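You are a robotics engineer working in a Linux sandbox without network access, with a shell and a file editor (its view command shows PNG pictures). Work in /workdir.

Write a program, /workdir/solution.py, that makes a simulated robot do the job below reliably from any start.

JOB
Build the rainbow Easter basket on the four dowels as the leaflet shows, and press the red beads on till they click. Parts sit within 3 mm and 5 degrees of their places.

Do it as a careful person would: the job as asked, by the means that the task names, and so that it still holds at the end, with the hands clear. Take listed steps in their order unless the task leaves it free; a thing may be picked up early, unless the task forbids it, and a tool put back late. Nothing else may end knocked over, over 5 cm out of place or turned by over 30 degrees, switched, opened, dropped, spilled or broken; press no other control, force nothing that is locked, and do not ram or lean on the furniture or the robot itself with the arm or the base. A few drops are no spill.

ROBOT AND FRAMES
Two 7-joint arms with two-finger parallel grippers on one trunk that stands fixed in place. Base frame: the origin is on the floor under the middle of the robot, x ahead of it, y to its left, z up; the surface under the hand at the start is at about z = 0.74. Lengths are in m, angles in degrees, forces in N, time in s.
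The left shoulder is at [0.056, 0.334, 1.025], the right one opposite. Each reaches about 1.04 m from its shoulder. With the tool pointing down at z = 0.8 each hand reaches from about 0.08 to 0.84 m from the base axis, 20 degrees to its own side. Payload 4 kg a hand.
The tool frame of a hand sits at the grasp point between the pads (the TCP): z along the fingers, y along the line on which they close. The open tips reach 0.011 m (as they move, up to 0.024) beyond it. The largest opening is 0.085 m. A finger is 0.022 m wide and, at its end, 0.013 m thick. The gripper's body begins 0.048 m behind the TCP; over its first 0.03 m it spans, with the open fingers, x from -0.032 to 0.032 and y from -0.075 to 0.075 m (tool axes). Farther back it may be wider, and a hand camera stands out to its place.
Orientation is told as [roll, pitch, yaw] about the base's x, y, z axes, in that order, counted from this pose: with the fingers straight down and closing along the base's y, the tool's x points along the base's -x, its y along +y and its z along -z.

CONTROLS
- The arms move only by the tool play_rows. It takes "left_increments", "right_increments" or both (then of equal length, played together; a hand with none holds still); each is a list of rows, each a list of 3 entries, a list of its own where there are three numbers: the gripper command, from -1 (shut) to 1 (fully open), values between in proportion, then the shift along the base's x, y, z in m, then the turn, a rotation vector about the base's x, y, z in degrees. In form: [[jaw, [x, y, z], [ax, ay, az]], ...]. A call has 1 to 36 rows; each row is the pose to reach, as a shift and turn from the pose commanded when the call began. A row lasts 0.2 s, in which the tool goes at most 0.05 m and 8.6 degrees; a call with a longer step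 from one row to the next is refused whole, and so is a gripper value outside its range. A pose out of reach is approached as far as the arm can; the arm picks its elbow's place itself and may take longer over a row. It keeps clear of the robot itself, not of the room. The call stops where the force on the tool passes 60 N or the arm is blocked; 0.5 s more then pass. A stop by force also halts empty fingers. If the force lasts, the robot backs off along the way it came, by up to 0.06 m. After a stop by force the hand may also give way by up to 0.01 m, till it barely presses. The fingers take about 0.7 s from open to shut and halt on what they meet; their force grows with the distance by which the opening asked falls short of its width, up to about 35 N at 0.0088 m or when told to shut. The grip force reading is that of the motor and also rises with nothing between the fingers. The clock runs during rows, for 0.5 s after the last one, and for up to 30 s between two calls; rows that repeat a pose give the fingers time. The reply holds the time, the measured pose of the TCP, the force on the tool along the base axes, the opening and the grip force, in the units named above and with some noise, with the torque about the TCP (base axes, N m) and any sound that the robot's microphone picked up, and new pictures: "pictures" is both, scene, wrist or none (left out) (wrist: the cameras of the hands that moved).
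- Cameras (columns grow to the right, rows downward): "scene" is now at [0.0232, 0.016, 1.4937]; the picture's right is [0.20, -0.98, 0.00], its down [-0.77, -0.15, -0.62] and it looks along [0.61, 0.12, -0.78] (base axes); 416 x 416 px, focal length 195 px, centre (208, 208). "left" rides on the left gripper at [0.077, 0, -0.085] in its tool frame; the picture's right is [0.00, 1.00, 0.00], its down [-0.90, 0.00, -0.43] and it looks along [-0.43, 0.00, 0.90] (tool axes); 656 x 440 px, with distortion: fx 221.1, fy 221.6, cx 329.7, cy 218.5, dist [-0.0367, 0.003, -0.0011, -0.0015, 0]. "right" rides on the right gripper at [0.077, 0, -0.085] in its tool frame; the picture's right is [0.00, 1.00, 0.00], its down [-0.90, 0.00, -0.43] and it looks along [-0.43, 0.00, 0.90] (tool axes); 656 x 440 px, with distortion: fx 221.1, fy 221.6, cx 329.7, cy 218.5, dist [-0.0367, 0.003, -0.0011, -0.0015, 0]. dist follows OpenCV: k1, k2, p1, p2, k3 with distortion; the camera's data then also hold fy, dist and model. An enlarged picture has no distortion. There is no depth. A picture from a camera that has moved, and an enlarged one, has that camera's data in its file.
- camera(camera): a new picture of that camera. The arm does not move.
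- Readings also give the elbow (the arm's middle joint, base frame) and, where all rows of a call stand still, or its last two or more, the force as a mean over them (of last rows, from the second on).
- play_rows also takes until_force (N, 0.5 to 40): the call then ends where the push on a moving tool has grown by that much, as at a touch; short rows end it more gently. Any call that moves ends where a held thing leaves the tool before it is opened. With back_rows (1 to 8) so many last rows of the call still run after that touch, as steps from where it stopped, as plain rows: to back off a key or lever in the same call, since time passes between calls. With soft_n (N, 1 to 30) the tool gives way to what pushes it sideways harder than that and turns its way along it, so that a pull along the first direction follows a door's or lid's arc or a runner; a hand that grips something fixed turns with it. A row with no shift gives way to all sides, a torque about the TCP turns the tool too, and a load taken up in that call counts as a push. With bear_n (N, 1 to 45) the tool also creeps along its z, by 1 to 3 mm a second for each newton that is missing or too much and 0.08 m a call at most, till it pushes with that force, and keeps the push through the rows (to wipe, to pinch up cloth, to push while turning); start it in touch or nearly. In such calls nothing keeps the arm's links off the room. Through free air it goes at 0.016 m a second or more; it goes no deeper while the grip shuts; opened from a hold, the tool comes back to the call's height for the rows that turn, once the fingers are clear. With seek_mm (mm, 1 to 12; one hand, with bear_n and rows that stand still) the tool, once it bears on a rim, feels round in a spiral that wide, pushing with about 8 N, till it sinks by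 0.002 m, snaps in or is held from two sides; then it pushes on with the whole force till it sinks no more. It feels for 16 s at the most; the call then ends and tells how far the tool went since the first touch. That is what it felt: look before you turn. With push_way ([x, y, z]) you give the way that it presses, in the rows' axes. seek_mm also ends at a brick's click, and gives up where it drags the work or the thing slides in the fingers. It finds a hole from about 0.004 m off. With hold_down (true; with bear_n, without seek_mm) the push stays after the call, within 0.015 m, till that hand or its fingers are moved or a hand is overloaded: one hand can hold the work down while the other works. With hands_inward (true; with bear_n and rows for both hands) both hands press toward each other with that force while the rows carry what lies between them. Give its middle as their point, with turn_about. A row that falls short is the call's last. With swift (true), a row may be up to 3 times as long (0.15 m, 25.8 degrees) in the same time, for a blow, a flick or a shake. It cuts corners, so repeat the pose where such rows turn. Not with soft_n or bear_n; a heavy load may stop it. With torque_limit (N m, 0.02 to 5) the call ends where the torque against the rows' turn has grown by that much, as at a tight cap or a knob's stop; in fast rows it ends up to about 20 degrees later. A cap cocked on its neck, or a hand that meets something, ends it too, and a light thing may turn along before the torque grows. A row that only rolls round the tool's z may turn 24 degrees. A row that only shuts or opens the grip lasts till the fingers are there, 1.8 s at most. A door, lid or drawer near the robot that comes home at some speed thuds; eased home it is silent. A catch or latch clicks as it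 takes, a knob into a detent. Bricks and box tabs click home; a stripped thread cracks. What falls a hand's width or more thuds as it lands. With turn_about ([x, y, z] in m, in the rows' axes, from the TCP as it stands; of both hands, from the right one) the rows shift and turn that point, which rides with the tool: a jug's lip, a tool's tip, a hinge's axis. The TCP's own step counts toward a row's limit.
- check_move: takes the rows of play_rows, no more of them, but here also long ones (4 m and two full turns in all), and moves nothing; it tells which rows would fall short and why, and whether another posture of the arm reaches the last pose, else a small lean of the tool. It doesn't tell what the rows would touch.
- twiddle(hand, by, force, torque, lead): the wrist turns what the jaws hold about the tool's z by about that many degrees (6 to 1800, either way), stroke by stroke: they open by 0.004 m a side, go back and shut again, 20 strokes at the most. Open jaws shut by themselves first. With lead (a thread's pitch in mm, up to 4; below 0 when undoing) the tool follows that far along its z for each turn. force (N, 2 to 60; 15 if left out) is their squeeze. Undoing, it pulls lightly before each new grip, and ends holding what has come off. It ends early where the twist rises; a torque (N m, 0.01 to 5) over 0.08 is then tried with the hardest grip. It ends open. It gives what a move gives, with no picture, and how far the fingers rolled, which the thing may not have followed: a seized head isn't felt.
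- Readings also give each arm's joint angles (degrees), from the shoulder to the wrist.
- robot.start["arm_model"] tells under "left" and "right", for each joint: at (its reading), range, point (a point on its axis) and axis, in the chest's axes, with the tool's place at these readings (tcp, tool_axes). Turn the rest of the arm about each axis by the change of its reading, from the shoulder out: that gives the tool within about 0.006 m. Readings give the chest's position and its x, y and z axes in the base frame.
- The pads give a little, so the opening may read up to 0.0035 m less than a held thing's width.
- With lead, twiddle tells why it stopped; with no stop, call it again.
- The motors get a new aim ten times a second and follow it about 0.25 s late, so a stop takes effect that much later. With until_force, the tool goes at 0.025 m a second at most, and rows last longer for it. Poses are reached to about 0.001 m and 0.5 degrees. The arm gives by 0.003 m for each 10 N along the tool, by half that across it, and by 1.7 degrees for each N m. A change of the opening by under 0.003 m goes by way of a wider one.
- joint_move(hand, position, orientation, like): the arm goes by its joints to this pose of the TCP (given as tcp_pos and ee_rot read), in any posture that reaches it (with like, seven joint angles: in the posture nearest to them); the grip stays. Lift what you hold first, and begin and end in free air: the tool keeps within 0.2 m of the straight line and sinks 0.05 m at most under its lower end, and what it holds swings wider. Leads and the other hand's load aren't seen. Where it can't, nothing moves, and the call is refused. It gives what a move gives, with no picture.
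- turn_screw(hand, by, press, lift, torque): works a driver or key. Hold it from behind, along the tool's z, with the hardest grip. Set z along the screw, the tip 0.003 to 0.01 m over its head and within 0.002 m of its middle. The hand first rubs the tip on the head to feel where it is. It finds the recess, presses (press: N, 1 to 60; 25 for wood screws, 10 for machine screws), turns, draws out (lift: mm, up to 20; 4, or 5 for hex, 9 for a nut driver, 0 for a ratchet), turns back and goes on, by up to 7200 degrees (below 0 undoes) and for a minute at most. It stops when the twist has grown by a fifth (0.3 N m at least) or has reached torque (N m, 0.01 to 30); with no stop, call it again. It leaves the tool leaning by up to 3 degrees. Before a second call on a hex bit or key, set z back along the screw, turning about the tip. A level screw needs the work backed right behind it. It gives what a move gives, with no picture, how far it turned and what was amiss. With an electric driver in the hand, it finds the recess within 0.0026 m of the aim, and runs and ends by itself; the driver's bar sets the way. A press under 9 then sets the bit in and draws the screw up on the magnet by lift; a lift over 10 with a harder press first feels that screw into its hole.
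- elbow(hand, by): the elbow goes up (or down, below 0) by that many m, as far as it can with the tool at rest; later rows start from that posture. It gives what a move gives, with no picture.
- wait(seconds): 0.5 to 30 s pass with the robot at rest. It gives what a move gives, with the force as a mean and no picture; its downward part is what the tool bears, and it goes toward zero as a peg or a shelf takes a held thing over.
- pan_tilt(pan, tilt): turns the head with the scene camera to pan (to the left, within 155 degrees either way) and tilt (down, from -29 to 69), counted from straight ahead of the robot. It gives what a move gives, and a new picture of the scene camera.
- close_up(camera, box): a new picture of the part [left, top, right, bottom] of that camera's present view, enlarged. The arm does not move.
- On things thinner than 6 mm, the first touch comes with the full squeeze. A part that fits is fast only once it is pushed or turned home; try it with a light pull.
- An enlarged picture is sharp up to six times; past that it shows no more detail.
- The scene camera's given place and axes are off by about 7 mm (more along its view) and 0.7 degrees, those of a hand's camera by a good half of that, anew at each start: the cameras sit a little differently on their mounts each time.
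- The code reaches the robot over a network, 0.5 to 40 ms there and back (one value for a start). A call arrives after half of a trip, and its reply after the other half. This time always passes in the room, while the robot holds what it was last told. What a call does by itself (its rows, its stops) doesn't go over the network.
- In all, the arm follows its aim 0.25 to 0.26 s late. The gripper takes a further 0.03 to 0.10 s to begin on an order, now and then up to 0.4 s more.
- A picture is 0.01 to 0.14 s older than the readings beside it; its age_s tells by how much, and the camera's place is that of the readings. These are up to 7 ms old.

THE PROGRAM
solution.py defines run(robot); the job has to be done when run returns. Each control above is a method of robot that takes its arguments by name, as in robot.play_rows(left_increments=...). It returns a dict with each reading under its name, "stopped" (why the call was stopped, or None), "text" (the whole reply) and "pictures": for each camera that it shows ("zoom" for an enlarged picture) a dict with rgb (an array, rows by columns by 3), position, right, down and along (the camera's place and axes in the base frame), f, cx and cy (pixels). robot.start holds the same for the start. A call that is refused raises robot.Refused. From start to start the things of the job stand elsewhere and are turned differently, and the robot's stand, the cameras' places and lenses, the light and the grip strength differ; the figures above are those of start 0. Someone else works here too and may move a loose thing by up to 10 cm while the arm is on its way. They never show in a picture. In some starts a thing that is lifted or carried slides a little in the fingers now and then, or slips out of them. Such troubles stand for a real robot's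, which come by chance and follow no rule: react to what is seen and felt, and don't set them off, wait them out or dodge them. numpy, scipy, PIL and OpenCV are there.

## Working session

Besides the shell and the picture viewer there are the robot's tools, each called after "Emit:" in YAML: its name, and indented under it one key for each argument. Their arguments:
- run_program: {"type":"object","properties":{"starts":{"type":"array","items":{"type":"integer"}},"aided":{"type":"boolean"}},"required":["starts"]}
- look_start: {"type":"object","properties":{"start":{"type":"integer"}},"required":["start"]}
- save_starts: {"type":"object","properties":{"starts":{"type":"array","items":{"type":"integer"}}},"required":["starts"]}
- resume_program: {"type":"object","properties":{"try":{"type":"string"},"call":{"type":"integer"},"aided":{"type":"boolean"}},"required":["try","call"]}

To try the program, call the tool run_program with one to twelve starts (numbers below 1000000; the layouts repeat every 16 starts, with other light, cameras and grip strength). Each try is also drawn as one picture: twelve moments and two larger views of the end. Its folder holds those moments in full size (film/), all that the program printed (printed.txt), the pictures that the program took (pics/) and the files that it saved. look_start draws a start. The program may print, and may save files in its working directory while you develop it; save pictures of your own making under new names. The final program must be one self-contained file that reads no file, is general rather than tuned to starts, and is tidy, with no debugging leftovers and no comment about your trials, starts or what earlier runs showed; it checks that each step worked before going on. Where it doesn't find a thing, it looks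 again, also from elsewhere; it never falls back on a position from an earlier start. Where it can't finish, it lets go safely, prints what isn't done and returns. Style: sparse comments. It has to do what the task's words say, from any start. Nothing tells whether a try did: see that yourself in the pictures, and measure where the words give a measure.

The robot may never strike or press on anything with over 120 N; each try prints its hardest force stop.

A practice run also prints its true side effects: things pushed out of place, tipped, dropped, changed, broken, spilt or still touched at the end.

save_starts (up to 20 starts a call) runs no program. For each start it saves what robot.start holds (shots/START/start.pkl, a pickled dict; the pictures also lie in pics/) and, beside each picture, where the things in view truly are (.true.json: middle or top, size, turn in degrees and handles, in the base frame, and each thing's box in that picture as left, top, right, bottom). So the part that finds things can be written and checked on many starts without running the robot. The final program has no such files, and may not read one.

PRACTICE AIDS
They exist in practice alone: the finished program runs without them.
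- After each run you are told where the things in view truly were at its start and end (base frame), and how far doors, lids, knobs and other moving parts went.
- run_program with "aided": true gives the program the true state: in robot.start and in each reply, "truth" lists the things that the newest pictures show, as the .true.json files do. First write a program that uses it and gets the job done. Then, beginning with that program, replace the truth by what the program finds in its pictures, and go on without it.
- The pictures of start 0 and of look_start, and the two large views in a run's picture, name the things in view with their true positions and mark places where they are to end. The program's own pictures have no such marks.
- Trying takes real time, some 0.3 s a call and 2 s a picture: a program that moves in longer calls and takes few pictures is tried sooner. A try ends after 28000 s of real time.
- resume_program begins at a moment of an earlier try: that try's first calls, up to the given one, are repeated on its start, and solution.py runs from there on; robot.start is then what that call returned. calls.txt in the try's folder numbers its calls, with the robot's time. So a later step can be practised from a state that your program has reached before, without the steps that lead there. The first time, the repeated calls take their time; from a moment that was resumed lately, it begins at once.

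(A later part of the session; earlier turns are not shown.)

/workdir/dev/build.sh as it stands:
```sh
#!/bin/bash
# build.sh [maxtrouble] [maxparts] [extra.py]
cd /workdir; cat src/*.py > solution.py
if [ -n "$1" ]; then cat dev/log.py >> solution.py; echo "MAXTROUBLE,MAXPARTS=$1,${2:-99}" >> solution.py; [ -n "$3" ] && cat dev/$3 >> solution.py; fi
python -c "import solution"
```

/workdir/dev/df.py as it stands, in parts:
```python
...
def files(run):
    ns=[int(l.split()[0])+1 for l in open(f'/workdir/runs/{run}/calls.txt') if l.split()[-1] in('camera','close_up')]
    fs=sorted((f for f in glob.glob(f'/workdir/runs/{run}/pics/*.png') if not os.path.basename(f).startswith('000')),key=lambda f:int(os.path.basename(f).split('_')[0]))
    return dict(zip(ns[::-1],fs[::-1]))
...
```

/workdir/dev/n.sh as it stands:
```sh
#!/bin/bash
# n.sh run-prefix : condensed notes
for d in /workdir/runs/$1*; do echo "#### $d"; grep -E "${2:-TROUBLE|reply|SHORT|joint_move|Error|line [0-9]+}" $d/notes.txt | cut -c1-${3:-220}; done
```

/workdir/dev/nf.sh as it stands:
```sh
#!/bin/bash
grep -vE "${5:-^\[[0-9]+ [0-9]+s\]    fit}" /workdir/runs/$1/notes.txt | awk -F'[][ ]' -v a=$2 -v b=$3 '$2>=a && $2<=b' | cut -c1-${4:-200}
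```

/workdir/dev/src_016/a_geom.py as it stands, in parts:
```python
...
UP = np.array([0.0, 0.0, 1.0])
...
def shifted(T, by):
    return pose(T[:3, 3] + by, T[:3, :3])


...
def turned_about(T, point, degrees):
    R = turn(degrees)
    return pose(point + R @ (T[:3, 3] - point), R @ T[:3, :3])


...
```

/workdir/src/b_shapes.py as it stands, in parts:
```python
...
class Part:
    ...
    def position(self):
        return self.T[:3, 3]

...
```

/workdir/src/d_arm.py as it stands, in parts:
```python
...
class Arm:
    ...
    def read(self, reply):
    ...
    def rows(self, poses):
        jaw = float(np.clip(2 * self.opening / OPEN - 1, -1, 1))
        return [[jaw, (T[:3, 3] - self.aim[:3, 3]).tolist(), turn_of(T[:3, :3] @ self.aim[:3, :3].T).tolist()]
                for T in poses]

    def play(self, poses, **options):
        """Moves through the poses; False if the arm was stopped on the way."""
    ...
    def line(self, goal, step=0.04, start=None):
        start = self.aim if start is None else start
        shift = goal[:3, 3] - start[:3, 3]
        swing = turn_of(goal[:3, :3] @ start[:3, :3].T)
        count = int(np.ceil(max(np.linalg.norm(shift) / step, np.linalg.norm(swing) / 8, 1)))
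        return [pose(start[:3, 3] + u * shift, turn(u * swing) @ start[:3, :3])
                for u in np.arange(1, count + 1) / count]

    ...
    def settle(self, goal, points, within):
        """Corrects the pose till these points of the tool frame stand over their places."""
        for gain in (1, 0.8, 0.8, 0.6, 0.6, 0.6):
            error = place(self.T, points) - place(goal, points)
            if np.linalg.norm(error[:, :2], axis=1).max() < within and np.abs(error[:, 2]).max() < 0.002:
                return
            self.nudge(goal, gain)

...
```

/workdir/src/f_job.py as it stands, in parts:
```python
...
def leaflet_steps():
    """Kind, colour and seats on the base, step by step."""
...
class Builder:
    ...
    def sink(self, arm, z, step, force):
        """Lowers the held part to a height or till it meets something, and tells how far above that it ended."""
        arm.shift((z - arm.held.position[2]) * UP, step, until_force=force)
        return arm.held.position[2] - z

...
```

```bash
cd /workdir; dev/nf.sh 017_start109 915 975 210 'XXXX' | grep -v "fit green" | tail -32; echo; dev/n.sh 017_start115 "TROUBLE|INJ"; dev/n.sh 017_start124 "force|stopped"; dev/n.sh 017_start117 "find_base|TROUBLE|drag|NONE|stopped" 170
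```

```text
[918 1378s] line_up True right at [0.3692 0.0456 0.9452] F[-0.7  0.  -0.5] w0.0141 base [0.37   0.0446 0.7672] y7.8 rp[ 0. -0.] err[-0.2  0.3 20.9] tw-43 lean[0.1 0. ]
[919 1381s] sink left 0.1 right at [0.3685 0.0453 0.9334] F[ 0.9  0.3 -0.7] w0.0141
[920 1381s]    fit white hoop pics[921] q=0.79 d=[ 0.  -0.1 -0.1] r=[-0.1  0.1 -0. ]
[921 1382s] sink left 1.2 right at [0.3689 0.0452 0.9296] F[-0.2  0.3 -0.8] w0.0141
[922 1384s] sink left 2.8 right at [0.3687 0.0448 0.9262] F[ 0.5 -0.2  1.1] w0.0141
[924 1386s] seat True
[926 1387s]    fit white hoop pics[927] q=0.79 d=[0.3 0.7 0.9] r=[-0.3  0.2  0.1]
[926 1387s] ====== red 13
[926 1387s] grasp red bead [ 0.5181 -0.2355  0.752 ] y0.0 rp[ 0. -0.] right direct=True lean[ 0. -0.] off0.000 bite6.5 room14 span0.0210 tw3 0.1s
[932 1393s]    fit red bead pics[930, 933] q=1.00 d=[0.9 0.6 3.7] r=[-0.  0.  0.]
[932 1393s] grasp red bead [ 0.519  -0.2349  0.7555] y0.0 rp[ 0. -0.] right direct=True lean[ 0. -0.] off0.000 bite6.5 room14 span0.0210 tw3 0.1s
[935 1396s]    fit red bead pics[936] q=1.00 d=[-0.3 -0.1 -0. ] r=[0.  0.  0.4]
[938 1401s] shift right at [ 0.5211 -0.2352  0.7735] F[0.  0.3 0.7] w0.0357 by [-0.      0.     -0.0208]
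[941 1405s] pick True right at [ 0.5202 -0.2385  0.8177] F[ 0.  -0.3  0.1] w0.0199 hold z 0.0180 planned 0.0178
[945 1410s]    fit red bead pics[946] q=0.87 d=[-2.6 -1.  -0.2] r=[ 0.  0. -0.]
[947 1412s] line_up True right at [ 0.3232 -0.0144  0.8674] F[-0.6  0.2 -0.4] w0.0199 base [0.3701 0.0444 0.7672] y7.8 rp[ 0. -0.] err[ 0.2  0.4 11.5] tw33 lean[ 0. -0.]
[948 1417s] sink left 3.4 right at [ 0.3234 -0.0132  0.8553] F[-0.2  0.3  0.8] w0.0196
[953 1420s]    fit red bead pics[954] q=0.91 d=[-1.2  0.2  1.3] r=[-0.  0.  0.]
[959 1426s] line_up True right at [ 0.3245 -0.0166  0.8656] F[-0.6  0.  -0.9] w0.0196 base [0.3689 0.0425 0.7672] y8.1 rp[ 0. -0.] err[ 0.7 -0.4 11. ] tw18 lean[ 0.1 -0. ]
[960 1430s] sink left 4.5 right at [ 0.3242 -0.015   0.8552] F[-0.1  2.2 -0.6] w0.0196
[965 1434s]    fit red bead pics[966] q=0.90 d=[ 0.1 -0.1  0.4] r=[0. 0. 0.]
[971 1439s] line_up True right at [ 0.323  -0.0183  0.8656] F[-0.8 -0.3  0.1] w0.0196 base [0.3693 0.0399 0.7672] y8.7 rp[ 0. -0.] err[ 0.4  0.8 11.4] tw49 lean[ 0.  -0.1]
[972 1444s] sink left 4.8 right at [ 0.3225 -0.0177  0.855 ] F[-1.3  1.   0.9] w0.0196
[973 1445s] TROUBLE in seat the red bead does not go on its dowels
[973 1445s] free_spot [ 0.4462 -0.1304  0.7722] lean[-0.  0.] 1.8s

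#### /workdir/runs/017_start115
[249 366s] INJECTED drop of green slat at [0.4029 0.0532 0.8849] rel base [0.0536 0.0146 0.1176] row 10 of 13
[249 366s] TROUBLE in travel the green slat slipped out of the fingers
[404 602s] INJECTED drop of orange slat at [0.2933 0.0252 0.8852] rel base [-0.0535 -0.0158  0.1179] row 12 of 15
[404 602s] TROUBLE in travel the orange slat slipped out of the fingers
[493 773s] TROUBLE in reach the left hand could not get to [0.29 0.03 0.87]
[669 1033s] INJECTED drop of white hoop at [0.3486 0.0406 0.9522] rel base [ 0.0017 -0.0008  0.1849] row 18 of 19
[669 1033s] TROUBLE in travel the white hoop slipped out of the fingers
[803 1251s] TROUBLE in pick the red bead has moved
[841 1314s] INJECTED drop of red bead at [0.4151 0.0048 0.8751] rel base [ 0.0684 -0.0363  0.1078] row 11 of 12
[841 1314s] TROUBLE in travel the red bead slipped out of the fingers
[956 1462s] TROUBLE in seat the red bead does not go on its dowels
[1041 1593s] INJECTED drop of red bead at [ 0.3085 -0.031   0.8862] rel base [-0.0384 -0.0723  0.1189] row 8 of 11
[1041 1593s] TROUBLE in travel the red bead slipped out of the fingers
#### /workdir/runs/017_start124
[93 163s]    reply: stopped in row 1 (left hand): the force on the tool passed its limit at 60 N (the readings are from after the stop)
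#### /workdir/runs/017_start117
[5 14s] find_base [0.4007 0.1233 0.767 ] y0.1 rp[ 0. -0.]
[23 42s] find_base [0.3836 0.0789 0.767 ] y-0.0 rp[ 0. -0.]
[83 141s] TROUBLE in travel the purple slat slipped out of the fingers
[153 266s] grasp NONE purple slat [0.3612 0.0851 0.7717] y-94.6 rp[ 8.2 -0.1] 18.6s
[218 398s] TROUBLE in travel the purple slat slipped out of the fingers
[422 742s] TROUBLE in travel the green slat slipped out of the fingers
[513 912s] grasp NONE green slat [0.3592 0.1141 0.7679] y121.9 rp[ -2.3 -32.3] 22.3s
[513 912s] TROUBLE in drag no hand can get at the green slat
[616 1130s] TROUBLE in travel the green slat slipped out of the fingers
[709 1292s] TROUBLE in travel the yellow slat slipped out of the fingers
[802 1428s]    reply: heard: thud | stopped in row 12 (left hand): the held thing left the tool
[802 1428s] TROUBLE in travel the orange slat slipped out of the fingers
[916 1587s] TROUBLE in travel the pink slat slipped out of the fingers
[981 1681s] TROUBLE in travel the pink slat slipped out of the fingers
[1074 1822s] TROUBLE in travel the white hoop slipped out of the fingers
[1194 2036s] TROUBLE in travel the red bead slipped out of the fingers
[1271 2145s]    reply: heard: thud | stopped in row 15 (right hand): the held thing left the tool
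[1271 2145s] TROUBLE in travel the red bead slipped out of the fingers
```

```bash
cd /workdir/dev; ./nf.sh 017_start109 936 975 200 'XXXX' | grep "fit green"; ./nf.sh 017_start115 895 960 210 'fit green'| cut -c1-190; python -c "
from df import *
print([k for k in sorted(files('017_start109')) if 925<k<975])"; python df.py 3 017_start109:936,946,945b,954,953b,966
```

```text
[945 1410s]    fit green base pics[945] q=0.74 d=[ 0.1 -0.2  0. ] r=[-0. -0. -0.]
[953 1420s]    fit green base pics[953] q=0.71 d=[-1.4 -1.7  0. ] r=[ 0.  -0.   0.3]
[965 1434s]    fit green base pics[965] q=0.70 d=[-0.  -2.6  0. ] r=[ 0.  -0.   0.7]
[898 1391s]    fit red bead pics[886, 890, 893, 896, 899] q=0.90 d=[-1.4  0.   1.1] r=[0. 0. 0.]
[898 1391s] hunt True red bead [0.4108 0.0057 0.8411] y0.0 rp[0. 0.] 2.3s
[898 1391s] ====== red 15
[898 1391s] grasp red bead [0.4108 0.0057 0.8411] y0.0 rp[0. 0.] left direct=True lean[ 0. -0.] off0.000 bite6.5 room14 span0.0210 tw-17 0.1s
[904 1400s]    fit red bead pics[902, 905] q=0.99 d=[ 0.9 -0.5  0.3] r=[-0.  0. -0.]
[919 1419s]    fit red bead pics[902, 905, 908, 911, 914, 917, 920] q=0.97 d=[-0.2  0.2 -0.5] r=[-0. -0. -0.]
[919 1419s] grasp red bead [0.4115 0.0055 0.8408] y0.0 rp[ 0. -0.] left direct=True lean[ 0. -0.] off0.000 bite6.5 room14 span0.0210 tw-17 0.1s
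[922 1425s]    fit red bead pics[923] q=1.00 d=[ 0.  -0.1 -0. ] r=[ 0.   0.  -0.1]
[925 1430s] shift left at [0.4122 0.0055 0.859 ] F[-0.9  0.2 -0.2] w0.0357 by [-0.    0.   -0.02]
[928 1433s] pick True left at [0.4144 0.0045 0.9   ] F[-0.5 -0.4 -0.3] w0.0203 hold z 0.0182 planned 0.0178
[932 1435s]    fit red bead pics[933] q=0.93 d=[-1.1  0.3 -0.6] r=[-0. -0. -0.]
[934 1438s] line_up True left at [0.4157 0.0042 0.8688] F[-0.2 -0.5  0.6] w0.0203 base [0.3466 0.0413 0.7673] y16.5 rp[ 0. -0.] err[-0.4  0.2 12.2] tw-16 lean[-0.1  0.1]
[935 1441s] sink left 11.8 left at [0.4156 0.0031 0.8644] F[-0.3  1.3  0.2] w0.0203
[940 1444s]    fit red bead pics[941] q=0.93 d=[ 0.3 -0.4  1.4] r=[-0.  0. -0.]
[942 1447s] line_up True left at [0.4159 0.0042 0.8673] F[-0.5 -1.1 -0.5] w0.0203 base [0.347  0.0414 0.7673] y16.5 rp[ 0. -0.] err[-0.1 -0.4 12.1] tw-1 lean[0.1 0. ]
[943 1450s] sink left 12.2 left at [0.4158 0.0034 0.8634] F[ 0.3  0.2 -0.2] w0.0199
[948 1453s]    fit red bead pics[949] q=0.97 d=[0.2 0.4 0.7] r=[-0. -0. -0.]
[954 1458s] line_up True left at [0.4164 0.0037 0.8661] F[ 1.2 -0.7  0.1] w0.0199 base [0.3469 0.0413 0.7673] y16.5 rp[ 0. -0.] err[ 0.6 -0.2 11.6] tw-16 lean[ 0.1 -0. ]
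[955 1461s] sink left 12.4 left at [0.4165 0.0037 0.8629] F[-0.9  1.2 -0.3] w0.0195
[956 1462s] TROUBLE in seat the red bead does not go on its dowels
[956 1462s] free_spot [ 0.4208 -0.0986  0.7722] lean[-0.  0.] 3.5s
[958 1471s] shift left at [ 0.4207 -0.0979  0.7724] F[ 0.3 -1.1  0.9] w0.0195 by [-0.     -0.     -0.0268]
[927, 930, 933, 936, 945, 946, 953, 954, 965, 966]
```

View /workdir/v.png

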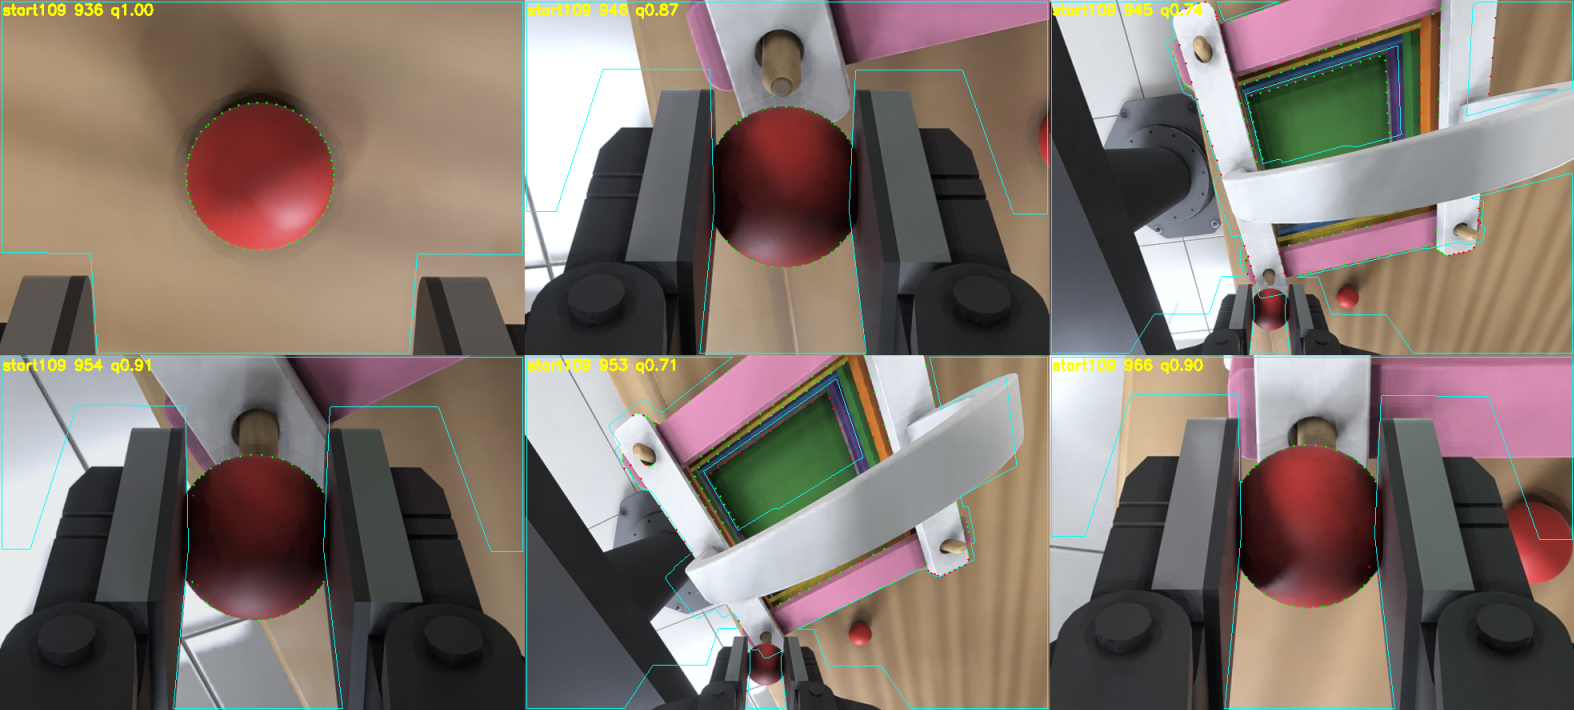

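```bash
cd /workdir/dev; cat > st.py <<'E'
import glob,re,sys,numpy as np,collections
C=collections.Counter(); rows=[]
for d in sorted(sum((glob.glob(f'/workdir/runs/{p}*') for p in sys.argv[1:]),[])):
    try: L=open(d+'/notes.txt').read().split('======')[1:]
    except: continue
    for blk in L:
        col=blk.split()[0]; kind='bead' if col=='red' else 'hoop' if col=='white' else 'slat'
        n=len(re.findall('line_up True',blk)); ok='seat True' in blk
        if n: C[kind,n,ok]+=1
        if n>1 or n and not ok:
            print(d[14:],blk.split('\n')[0],re.findall(r'\[(\d+) \d+s\] line_up',blk)[0],n,ok,re.findall(r'sink left (\S+)',blk))
        if kind=='bead' and n==1 and ok:
            a=re.search(r'line_up True \S+ at \[([^\]]*)\]',blk); b=re.search(r'sink left (\S+) \S+ at \[([^\]]*)\]',blk)
            A,B=np.array(a[1].split(),float),np.array(b[2].split(),float); rows.append([float(b[1]),1e3*np.linalg.norm((B-A)[:2])])
print(sorted(C.items())); r=np.array(rows); print(np.percentile(r,[0,10,50,90,100],axis=0).round(1).T)
E
python st.py 013 014 015 016 017
```

```text
013_start0  purple 1 102 3 False ['7.4', '4.4', '6.6']
013_start0  purple 1 142 2 True ['7.8', '1.5', '-1.3', '2.2']
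013_start0  blue 2 186 3 True ['6.1', '7.4', '-0.7', '2.0', '2.5']
013_start0  blue 3 235 2 True ['8.6', '0.7', '-0.8', '1.0']
013_start0  green 4 276 2 True ['2.5', '-0.8', '0.6', '1.0']
013_start0  green 5 315 2 True ['8.4', '-1.4', '1.0', '1.3']
013_start0  yellow 6 356 2 True ['7.9', '0.0', '-1.4', '2.1']
013_start0  pink 10 495 2 True ['7.2', '-0.3', '-0.6', '2.8']
013_start0  pink 11 531 2 True ['2.3', '1.4', '0.2', '0.7']
013_start3  blue 2 137 2 True ['8.3', '0.8', '-0.5', '2.1']
013_start3  yellow 6 266 2 True ['3.7', '0.1', '-0.9', '1.6']
013_start3  pink 11 430 2 True ['4.5', '-0.6', '1.9', '2.2']
013_start6  blue 2 139 2 True ['2.9', '-0.9', '0.4', '1.7']
013_start6  blue 3 182 2 True ['6.3', '-0.9', '-0.2', '1.2']
013_start6  green 4 217 2 True ['5.5', '0.1', '-0.5', '1.5']
013_start6  yellow 6 283 3 True ['3.9', '6.4', '-0.9', '0.8', '1.0']
013_start6  yellow 7 339 2 True ['6.9', '-1.2', '-0.2', '2.1']
013_start6  orange 9 434 3 True ['6.6', '5.5', '0.1', '-1.2', '0.8']
013_start6  pink 11 525 2 True ['2.7', '0.8', '-1.4', '2.0']
013_start9  pink 10 391 2 True ['8.1', '0.3', '-0.7', '1.3']
015_start100  purple 1 117 2 True ['8.9', '-0.1', '0.4', '2.1']
015_start100  orange 8 360 2 True ['6.4', '-0.1', '0.6', '1.3']
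015_start101  red 15 621 2 True ['2.9', '2.9']
015_start97  pink 10 416 2 True ['8.5', '0.5', '-2.3', '2.7']
015_start97  red 14 581 2 True ['10.7', '1.9']
015_start97  red 15 619 2 True ['12.9', '3.5']
015_start98  red 14 682 2 True ['3.5', '2.3']
016_start107  yellow 7 330 3 True ['7.0', '6.8', '-0.5', '-1.1', '1.9']
016_start109  blue 3 223 2 True ['7.3', '-0.7', '-0.6', '2.1']
016_start112  purple 1 115 2 True ['8.2', '-1.2', '0.9', '2.2']
016_start112  red 14 680 3 False ['12.1', '12.3', '12.3']
016_start112  red 15 789 3 False ['13.8', '14.2', '14.0']
016_start117  orange 8 636 2 True ['-0.9', '0.5', '4.4', '-1.1', '1.3', '1.3']
016_start121  red 16 1018 3 False ['13.8', '13.1', '14.1']
016_start121  red 16 1061 3 False ['11.0', '13.1', '13.6']
016_start98  purple 0 100 2 True ['2.5', '0.3', '0.1', '2.7']
016_start98  green 5 453 3 False ['0.9', '3.1', '2.4', '5.7', '0.3', '3.0', '2.2', '6.0', '0.4', '3.9', '3.0', '8.1']
017_start107  yellow 7 720 3 True ['6.6', '-0.0', '1.5', '4.8', '-0.9', '0.7', '2.3']
017_start107  pink 11 895 3 True ['8.0', '9.8', '0.5', '-1.4', '2.0']
017_start109  orange 9 639 3 True ['7.1', '7.3', '0.0', '3.3', '0.1', '1.6']
017_start109  red 13 947 3 False ['3.4', '4.5', '4.8']
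017_start109  red 15 1368 3 False ['12.1', '13.8', '14.3']
017_start115  blue 3 184 2 True ['7.7', '-0.2', '-0.9', '2.4']
017_start115  red 15 934 3 False ['11.8', '12.2', '12.4']
[(('bead', 1, True), 72), (('bead', 2, True), 4), (('bead', 3, False), 7), (('hoop', 1, True), 19), (('slat', 1, True), 338), (('slat', 2, True), 24), (('slat', 3, False), 2), (('slat', 3, True), 7)]
[[1.5 2.5 2.9 3.4 3.8]
 [0.1 0.3 0.6 1.1 1.7]]
```

```bash
cd /workdir; cat > solution.py <<'E'
import numpy as np
def run(robot):
    def show(r): print(r['right_tcp_pos'],r['right_wrist_force'],r['right_wrist_torque'],r['right_gripper_width'],[l[:150] for l in r['text'].split('\n') if 'heard' in l or 'stop' in l])
    def down(d,f,step=.0008):
        n=int(d/step); show(robot.play_rows(right_increments=[[-1,[0,0,-step*(i+1)],[0,0,0]] for i in range(n)],until_force=f))
    show(robot.start)
    down(.016,10)
    down(.008,15)
    down(.008,22)
    robot.play_rows(right_increments=[[-.2,[0,0,0],[0,0,0]]]*4+[[-.2,[0,0,.02],[0,0,0]],[-.2,[0,0,.04],[0,0,0]]])
    robot.wait(seconds=.5); robot.close_up(camera='right',box=[250,130,410,300])
E
sed -n 944,950p runs/017_start109/calls.txt
```

```text
944 1409.5 s close_up
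945 1409.5 s close_up
946 1411.4 s play_rows
947 1412.1 s play_rows
948 1416.8 s play_rows
949 1417.9 s play_rows
950 1418.8 s play_rows
```

Emit:
resume_program:
  try: "017_start109"
  call: 947

```text
start 109: the program ran to its end; ended at 1403 s after 6 calls; force stops 0; side effects: none; picture: runs/018_start109/film.png
truly, at the start (base frame, m): dowel base middle [0.367, 0.045, 0.794], turned -173.0 degrees; basket slat middle [0.551, -0.308, 0.752], turned -169.0 degrees; basket slat middle [0.45, 0.305, 0.752], turned 100.0 degrees; basket slat middle [0.683, -0.126, 0.744], turned -107.0 degrees; basket slat middle [0.483, 0.105, 0.752], turned -92.0 degrees; basket slat middle [0.345, 0.275, 0.752], turned -92.0 degrees; basket slat middle [0.363, -0.289, 0.752], turned 119.0 degrees; basket slat middle [0.507, 0.275, 0.752], turned -92.0 degrees; basket slat middle [0.538, -0.096, 0.752], turned 50.0 degrees; basket slat middle [0.345, -0.125, 0.752], turned -92.0 degrees; basket slat middle [0.386, 0.272, 0.752], turned 95.0 degrees; basket slat middle [0.453, -0.125, 0.752], turned -88.0 degrees; basket slat middle [0.613, 0.409, 0.752], turned -3.0 degrees; basket hoop middle [0.618, 0.095, 0.789], turned -97.0 degrees; wooden bead middle [0.347, 0.444, 0.757], turned 68.0 degrees; wooden bead middle [0.67, 0.299, 0.749], turned -76.0 degrees
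truly, at the end (base frame, m): dowel base middle [0.369, 0.044, 0.794], turned -172.0 degrees; basket slat middle [0.315, 0.037, 0.772], turned -82.0 degrees; basket slat middle [0.423, 0.051, 0.772], turned 98.0 degrees; basket slat middle [0.377, -0.011, 0.781], turned -172.0 degrees; basket slat middle [0.483, 0.105, 0.752], turned -92.0 degrees; basket slat middle [0.423, 0.051, 0.787], turned -82.0 degrees; basket slat middle [0.315, 0.036, 0.787], turned -83.0 degrees; basket slat middle [0.361, 0.098, 0.792], turned 8.0 degrees; basket slat middle [0.373, 0.018, 0.798], turned 11.0 degrees; basket slat middle [0.319, 0.036, 0.835], turned -87.0 degrees; basket slat middle [0.424, 0.051, 0.805], turned 98.0 degrees; basket slat middle [0.401, -0.041, 0.752], turned 6.0 degrees; basket slat middle [0.366, 0.097, 0.848], turned 8.0 degrees; basket hoop middle [0.618, 0.095, 0.789], turned -97.0 degrees; wooden bead middle [0.347, 0.444, 0.757], turned 68.0 degrees; wooden bead middle [0.67, 0.299, 0.749], turned -76.0 degrees
[0.3234, -0.0148, 0.8826] [-1.4, 0.1, 0.1] [0.0, -0.01, 0.0] 0.0 []
[0.3245, -0.0118, 0.8663] [0.7, -0.3, 0.7] [0.01, 0.02, 0.02] 0.0 []
[0.3236, -0.0129, 0.8631] [-1.9, -2.1, 9.2] [-0.07, 0.12, -0.03] 0.0 []
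[0.3237, -0.0128, 0.8629] [-3.8, -5.8, 26.7] [-0.24, 0.16, -0.03] 0.0 []
```

```bash
cd /workdir; cat > dev/beadx.py <<'E'
CASES=[[(0,0,0),(1.2,0,0),(0,1.2,0),(2,0,0)],[(0,0,8),(0,0,15),(0,0,25),(-2,0,0)],[(0,2,0),(0,0,-12),(2.8,0,0),(0,0,-20)]]
_init=Builder.__init__
def init(self,robot):
    _init(self,robot); self.to_do=self.to_do[-1:]; x=robot.start['left_tcp_pos'][0]
    STATE['cases']=list(CASES[int(np.argmin(np.abs(np.array([.4739,.4807,.4531])-x)))])
Builder.__init__=init
_survey=Builder.survey
def survey(self,thorough=False):
    keep=self.to_do; self.to_do=list(leaflet_steps())[:-1]+keep; _survey(self,thorough); self.to_do=keep
Builder.survey=survey
def press(self,arm,spun):
    z=(self.scene.base.T@spun)[2,3]; case=STATE['cases'].pop(0) if STATE['cases'] and len(STATE['cases'])==len(self.to_do[0][2]) else (0,0,0)
    dx,dy,tilt=case
    T=turned_about(arm.T,arm.held.position-.005*UP,tilt*arm.T[:3,1]); T=shifted(T,1e-3*(dx*arm.T[:3,0]+dy*arm.T[:3,1]))
    if any(case): arm.play(arm.line(T)); arm.settle(T,[arm.hold[:3,3]],.0003)
    out=[]; p0=arm.held.position.copy()
    for f in (3,6,10,15,22):
        left=self.sink(arm,z-.004-f*.0003,.0008,f); out.append(f"{f}N {left*1e3:.1f} {(arm.held.position-p0)[:2]*1e3} F{arm.force}")
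        if 'snap' in arm.text: break
    print(case,'SNAP' if 'snap' in arm.text else 'none',' | '.join(out))
    return 'snap' in arm.text
Builder.press=press
E
dev/build.sh 4 99 beadx.py
```

```text
(no output)
```

Emit:
run_program:
  starts: [0,1,2]

```text
start 0: the program ran to its end; ended at 850 s after 563 calls; force stops 0; side effects: none; picture: runs/019_start0/film.png
truly, at the start (base frame, m): dowel base middle [0.505, 0.126, 0.794], turned -90.0 degrees; basket slat middle [0.664, -0.252, 0.752], turned 53.0 degrees; basket slat middle [0.555, 0.326, 0.752], turned -88.0 degrees; basket slat middle [0.665, -0.073, 0.752], turned -90.0 degrees; basket slat middle [0.657, 0.242, 0.752], turned -171.0 degrees; basket slat middle [0.467, 0.527, 0.752], turned -147.0 degrees; basket slat middle [0.611, -0.074, 0.752], turned -92.0 degrees; basket slat middle [0.638, 0.519, 0.752], turned 19.0 degrees; basket slat middle [0.719, -0.073, 0.752], turned -88.0 degrees; basket slat middle [0.509, -0.284, 0.752], turned -3.0 degrees; basket slat middle [0.466, 0.321, 0.752], turned 58.0 degrees; basket slat middle [0.542, -0.034, 0.752], turned -59.0 degrees; basket slat middle [0.65, 0.401, 0.752], turned -97.0 degrees; basket hoop middle [0.712, 0.114, 0.792], turned -69.0 degrees; wooden bead middle [0.605, 0.335, 0.757], turned -150.0 degrees; wooden bead middle [0.692, 0.433, 0.757], turned 69.0 degrees
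truly, at the end (base frame, m): dowel base middle [0.529, 0.118, 0.794], turned -90.0 degrees; basket slat middle [0.664, -0.252, 0.752], turned 53.0 degrees; basket slat middle [0.555, 0.326, 0.752], turned -88.0 degrees; basket slat middle [0.665, -0.073, 0.752], turned -90.0 degrees; basket slat middle [0.658, 0.241, 0.752], turned -171.0 degrees; basket slat middle [0.467, 0.527, 0.752], turned -147.0 degrees; basket slat middle [0.611, -0.074, 0.752], turned -92.0 degrees; basket slat middle [0.638, 0.518, 0.752], turned 19.0 degrees; basket slat middle [0.719, -0.073, 0.752], turned -88.0 degrees; basket slat middle [0.509, -0.284, 0.752], turned -3.0 degrees; basket slat middle [0.466, 0.321, 0.752], turned 57.0 degrees; basket slat middle [0.542, -0.034, 0.752], turned -59.0 degrees; basket slat middle [0.65, 0.4, 0.752], turned -97.0 degrees; basket hoop middle [0.712, 0.114, 0.792], turned -69.0 degrees; wooden bead middle [0.584, 0.173, 0.839], turned -126.0 degrees; wooden bead middle [0.474, 0.173, 0.839], turned 54.0 degrees
(0, 0, 0) SNAP 3N 7.5 [-1.  -0.6] F[-1.2  1.  -0.9] | 6N 4.9 [-1.  0.] F[-0.9  0.2  0.9]
(1.2, 0, 0) none 3N 13.8 [0.8909 0.6687] F[-0.5  0.4 -0.2] | 6N 14.7 [ 0.255  -0.1209] F[ 0.1 -1.   0.2] | 10N 4.4 [-0.2876 -0.5366] F[-3.2  0.6  8.8] | 15N 3.9 [ 0.7411 -0.5445] F[-4.2  1.2 14.7] | 22N 0.4 [ 0.8698 -0.9523] F[-3.6  1.5 14.8]
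(0, 0, 0) none 3N 6.4 [0.3202 0.2035] F[-0.4  0.  -0.7] | 6N 2.6 [2.0024 0.2082] F[-3.4 -0.1  4.2] | 10N 3.5 [1.5784 0.2072] F[-4.5  0.7 11.9] | 15N 2.4 [2.1962 0.1025] F[-3.4  1.3 14.9] | 22N 0.1 [ 3.3188 -0.2844] F[-3.1  1.7 14.6]
(0, 0, 0) none 3N 11.2 [ 0.5983 -1.3066] F[ 0.2 -0.6  1.4] | 6N 12.1 [ 0.4983 -1.1066] F[-0.8  0.5  0.6] | 10N 3.2 [ 0.0981 -0.3058] F[-2.5  2.3  5.1] | 15N 4.6 [ 1.1114 -0.3093] F[-4.7  2.6 13.8] | 22N -0.1 [ 2.318 -0.911] F[-2.7  2.4 14. ]
Trying again: the red bead does not go on its dowels.
Trying again: the fingers met something beside the red bead.
(0, 0, 0) SNAP 3N 4.0 [-1.7312 -0.4931] F[-0.7  0.2 -0.8]
(0, 1.2, 0) SNAP 3N 4.3 [-1.2791  1.1751] F[-1.3 -1.  -1.6]
Trying again: the fingers met something beside the red bead.
Trying again: the fingers met something beside the red bead.
dev stop
time 850 calls 563 troubles 4

start 1: the program ran to its end; ended at 459 s after 302 calls; force stops 0; side effects: none; picture: runs/019_start1/film.png
truly, at the start (base frame, m): dowel base middle [0.452, 0.075, 0.794], turned -90.0 degrees; basket slat middle [0.433, -0.195, 0.752], turned 10.0 degrees; basket slat middle [0.488, 0.254, 0.752], turned 89.0 degrees; basket slat middle [0.735, 0.069, 0.744], turned 94.0 degrees; basket slat middle [0.666, 0.299, 0.752], turned -84.0 degrees; basket slat middle [0.404, 0.251, 0.752], turned -81.0 degrees; basket slat middle [0.557, -0.125, 0.752], turned -92.0 degrees; basket slat middle [0.557, 0.275, 0.752], turned -92.0 degrees; basket slat middle [0.542, -0.325, 0.752], turned -6.0 degrees; basket slat middle [0.692, -0.097, 0.752], turned 77.0 degrees; basket slat middle [0.449, 0.275, 0.752], turned -90.0 degrees; basket slat middle [0.348, -0.085, 0.749], turned 88.0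 degrees; basket slat middle [0.407, 0.465, 0.752], turned -125.0 degrees; basket hoop middle [0.625, 0.075, 0.792], turned -90.0 degrees; wooden bead middle [0.716, 0.207, 0.749], turned -16.0 degrees; wooden bead middle [0.546, 0.476, 0.757], turned 89.0 degrees
truly, at the end (base frame, m): dowel base middle [0.449, 0.071, 0.794], turned -92.0 degrees; basket slat middle [0.433, -0.195, 0.752], turned 10.0 degrees; basket slat middle [0.488, 0.254, 0.752], turned 89.0 degrees; basket slat middle [0.735, 0.069, 0.744], turned 94.0 degrees; basket slat middle [0.666, 0.299, 0.752], turned -84.0 degrees; basket slat middle [0.404, 0.251, 0.752], turned -81.0 degrees; basket slat middle [0.557, -0.125, 0.752], turned -92.0 degrees; basket slat middle [0.557, 0.275, 0.752], turned -92.0 degrees; basket slat middle [0.542, -0.325, 0.752], turned -6.0 degrees; basket slat middle [0.692, -0.097, 0.752], turned 77.0 degrees; basket slat middle [0.449, 0.275, 0.752], turned -90.0 degrees; basket slat middle [0.348, -0.085, 0.749], turned 88.0 degrees; basket slat middle [0.407, 0.465, 0.752], turned -125.0 degrees; basket hoop middle [0.625, 0.075, 0.792], turned -90.0 degrees; wooden bead middle [0.396, 0.128, 0.839], turned 37.0 degrees; wooden bead middle [0.506, 0.124, 0.839], turned -115.0 degrees
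(0, 0, 8) SNAP 3N 2.8 [-0.1  0.1] F[0.1 0.3 2. ] | 6N 3.7 [-0.1  0.1] F[0.9 0.9 0.6] | 10N 4.8 [-0.1  0. ] F[-0.5  0.2  1. ] | 15N 5.9 [-0.0246 -0.0044] F[0.  0.5 1.8] | 22N 6.3 [ 0.6871 -1.2847] F[-1.7  3.1 15.4]
Trying again: the fingers met something beside the red bead.
(0, 0, 15) SNAP 3N 6.2 [-0.6785 -0.0209] F[ 0.8 -0.4 -0.1] | 6N 6.2 [-0.3785 -0.0209] F[ 0.4  0.  -0.1] | 10N 5.5 [-0.2176  0.441 ] F[ 0.4 -0.9  6.5] | 15N 5.4 [0.4421 1.4441] F[-2.4 -3.5 15.7] | 22N 2.3 [2.0231 2.7263] F[-0.5 -1.2 16.5]
(0, 0, 25) none 3N 7.0 [-0.2 -1. ] F[-1.  -0.2  0.3] | 6N 7.5 [-0.3189 -1.1189] F[-0.2 -1.1  1. ] | 10N 8.4 [-0.2622 -1.1622] F[ 0.2 -1.4  1.2] | 15N 6.3 [1.2523 0.1999] F[-2.  -1.8 10.2] | 22N 6.0 [1.9559 0.8212] F[-2.4 -1.8 17. ]
(0, 0, 0) none 3N 12.5 [0.8717 0.9349] F[0.3 0.4 0.3] | 6N 6.8 [ 0.5717 -0.2651] F[ 0.7 -0.1  1.5] | 10N 7.2 [ 0.4992 -0.1714] F[-0.9 -0.6  1.4] | 15N 8.1 [ 0.8533 -0.3184] F[-3.7 -2.3 11.8] | 22N 2.7 [1.289  0.4812] F[-3.3 -2.6 17.1]
(0, 0, 0) none 3N 2.9 [-0.2 -0.6] F[ 0.2 -0.4 -0.5] | 6N 3.6 [-0.2 -0.5] F[ 0.  -1.5  1. ] | 10N 4.6 [-0.0911 -0.3862] F[-2.3 -4.   9.5] | 15N 4.6 [ 0.4358 -0.2448] F[-3.7 -4.4 16.8] | 22N 1.3 [1.2673 1.1681] F[-1.4 -3.3 16.5]
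Trying again: the red bead does not go on its dowels.
(0, 0, 0) SNAP 3N 3.3 [-0.8763 -0.265 ] F[-0.5  0.8 -1.9]
(-2, 0, 0) SNAP 3N 4.7 [0.7544 0.0014] F[ 1.7  1.2 -0.2]
time 459 calls 302 troubles 2

start 2: the program ran to its end; ended at 831 s after 501 calls; force stops 0; side effects: none; picture: runs/019_start2/film.png
truly, at the start (base frame, m): dowel base middle [0.302, 0.075, 0.794], turned -90.0 degrees; basket slat middle [0.299, -0.125, 0.752], turned -90.0 degrees; basket slat middle [0.408, 0.449, 0.752], turned -135.0 degrees; basket slat middle [0.422, -0.263, 0.752], turned -91.0 degrees; basket slat middle [0.498, 0.334, 0.752], turned 84.0 degrees; basket slat middle [0.286, 0.395, 0.752], turned -128.0 degrees; basket slat middle [0.581, -0.005, 0.744], turned -88.0 degrees; basket slat middle [0.407, 0.308, 0.752], turned -78.0 degrees; basket slat middle [0.564, -0.212, 0.751], turned 34.0 degrees; basket slat middle [0.245, -0.125, 0.752], turned -92.0 degrees; basket slat middle [0.195, 0.306, 0.744], turned 92.0 degrees; basket slat middle [0.366, -0.223, 0.752], turned 74.0 degrees; basket slat middle [0.564, 0.298, 0.744], turned -89.0 degrees; basket hoop middle [0.483, 0.038, 0.792], turned -4.0 degrees; wooden bead middle [0.304, 0.297, 0.757], turned -49.0 degrees; wooden bead middle [0.441, 0.17, 0.757], turned 171.0 degrees
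truly, at the end (base frame, m): dowel base middle [0.269, 0.12, 0.794], turned -86.0 degrees; basket slat middle [0.299, -0.125, 0.752], turned -90.0 degrees; basket slat middle [0.408, 0.449, 0.752], turned -135.0 degrees; basket slat middle [0.422, -0.263, 0.752], turned -91.0 degrees; basket slat middle [0.498, 0.334, 0.752], turned 84.0 degrees; basket slat middle [0.286, 0.395, 0.752], turned -128.0 degrees; basket slat middle [0.581, -0.005, 0.744], turned -88.0 degrees; basket slat middle [0.407, 0.308, 0.752], turned -78.0 degrees; basket slat middle [0.565, -0.212, 0.751], turned 34.0 degrees; basket slat middle [0.245, -0.125, 0.752], turned -92.0 degrees; basket slat middle [0.195, 0.306, 0.744], turned 92.0 degrees; basket slat middle [0.366, -0.223, 0.752], turned 74.0 degrees; basket slat middle [0.564, 0.298, 0.744], turned -89.0 degrees; basket hoop middle [0.483, 0.038, 0.792], turned -4.0 degrees; wooden bead middle [0.327, 0.221, 0.757], turned -49.0 degrees; wooden bead middle [0.36, -0.013, 0.756], turned -59.0 degrees
.2  1.7 14.9] | 22N 3.1 [1.3673 0.9195] F[-1.1  2.  20.6]
Trying again: the red bead does not go on its dowels.
Trying again: the red bead has moved.
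(0, 0, 0) SNAP 3N 13.5 [0.4936 0.4944] F[0.6 0.9 0.8] | 6N 4.8 [-0.7989  0.4273] F[-0.1  0.6  0.7]
(0, 0, -12) none 3N 5.3 [-1.0318 -1.0349] F[ 0.6 -1.   0.5] | 6N 5.5 [-0.9646 -1.0459] F[-0.6 -0.3  0.3] | 10N 5.6 [-0.8297 -1.2825] F[ 0.6 -1.1 -0.4] | 15N 7.1 [-1.0297 -0.5825] F[-1.  -1.5  1.1] | 22N 8.3 [-1.232 -0.44 ] F[-2.1 -3.3 18.3]
(0, 0, 0) none 3N 14.0 [-0.0965 -0.212 ] F[-1.1  0.  -0.1] | 6N 14.9 [ 0.0035 -0.212 ] F[-0.7  0.3  0.5] | 10N 16.1 [ 0.4026 -0.209 ] F[ 0.7 -0.8  0.2] | 15N 6.7 [-0.8311 -0.2104] F[-1.7 -0.3  2.5] | 22N 7.9 [-0.6328  0.1488] F[-3.  -4.3 20. ]
(0, 0, 0) SNAP 3N 5.6 [-0.6984 -0.431 ] F[-0.6 -0.7  1.3] | 6N 4.0 [-0.5984 -0.331 ] F[-1.7  0.7  1.6] | 10N 5.2 [-0.5984 -0.331 ] F[-0.6 -1.   1.7] | 15N 6.3 [-0.6337  0.0296] F[-1.9 -2.6 14.1] | 22N 3.0 [0.1581 0.05  ] F[-2.8 -5.4 20.4]
(2.8, 0, 0) none 3N 13.3 [0.1 0. ] F[-0.2  1.   1.3] | 6N 14.2 [0.1 0. ] F[ 0.4 -0.5  2.1] | 10N 14.9 [ 0.6 -0.2] F[ 0.1 -0.2  0.3] | 15N 7.6 [ 1.7722 -2.0085] F[-0.1 -0.5 13.7] | 22N -8.0 [-0.2446  0.6979] F[ 0.6 -0.5  0. ]
(0, 0, 0) none 3N 13.9 [-0.0157 -0.0857] F[-0.5  0.2  0.4] | 6N 14.7 [ 0.2843 -0.3857] F[-0.3  0.4  1.2] | 10N 15.6 [ 0.2771 -0.7415] F[ 1.  -0.8  1.4] | 15N -0.4 [ 0.3686 -0.2714] F[ 1.2 -0.4 -0.9] | 22N -0.5 [ 0.4686 -0.0714] F[ 0.8 -0.4  0.4]
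(0, 0, 0) none 3N 9.3 [0.  0.1] F[0.3 0.  0.5] | 6N 10.1 [0.1 0. ] F[-0.5  0.2  0.4] | 10N 11.2 [ 0.3347 -0.1607] F[ 1.4 -0.3  0.9] | 15N 4.7 [ 4.3892 -3.2811] F[ 5.  -4.2  8.3] | 22N -5.1 [0.5581 0.5382] F[ 1.1 -0.2  0.7]
Trying again: the red bead does not go on its dowels.
(0, 0, 0) none 3N 15.6 [-0.3564 -0.2964] F[0.1 0.  1.2] | 6N 16.5 [-0.3564 -0.2964] F[-0.3  0.4  2. ] | 10N 17.7 [-0.1564 -0.4964] F[-0.3  1.   2.2] | 15N 4.8 [ 4.921  -4.4578] F[ 5.8 -3.7  8.1] | 22N -5.1 [ 0.4436 -0.8964] F[ 0.8 -0.1 -0.3]
(0, 0, 0) none 3N 11.3 [0.3 0.1] F[-0.2 -0.2  1.2] | 6N 12.1 [0.4 0. ] F[-0.2  0.6  0.3] | 10N 13.3 [1.1 0.1] F[-0.2  0.2  2.3] | 15N 6.1 [ 3.7739 -5.6039] F[ 3.2 -6.9  9.7] | 22N -6.5 [0.7 0. ] F[ 0.1 -0.8 -0.1]
(0, 0, 0) none 3N 15.1 [ 0.3 -0.2] F[-0.8 -0.5  1.9] | 6N 15.9 [ 0.4 -0.4] F[-0.2 -0.1  0.3] | 10N 17.1 [ 0.4299 -0.528 ] F[-0.3  0.9  1. ] | 15N 18.2 [ 0.7758 -0.699 ] F[-0.3 -1.1  1.8] | 22N 0.1 [0.1421 0.3981] F[ 0.3 -0.5 -0.1]
Trying again: the red bead does not go on its dowels.
dev stop
time 830 calls 501 troubles 4
```

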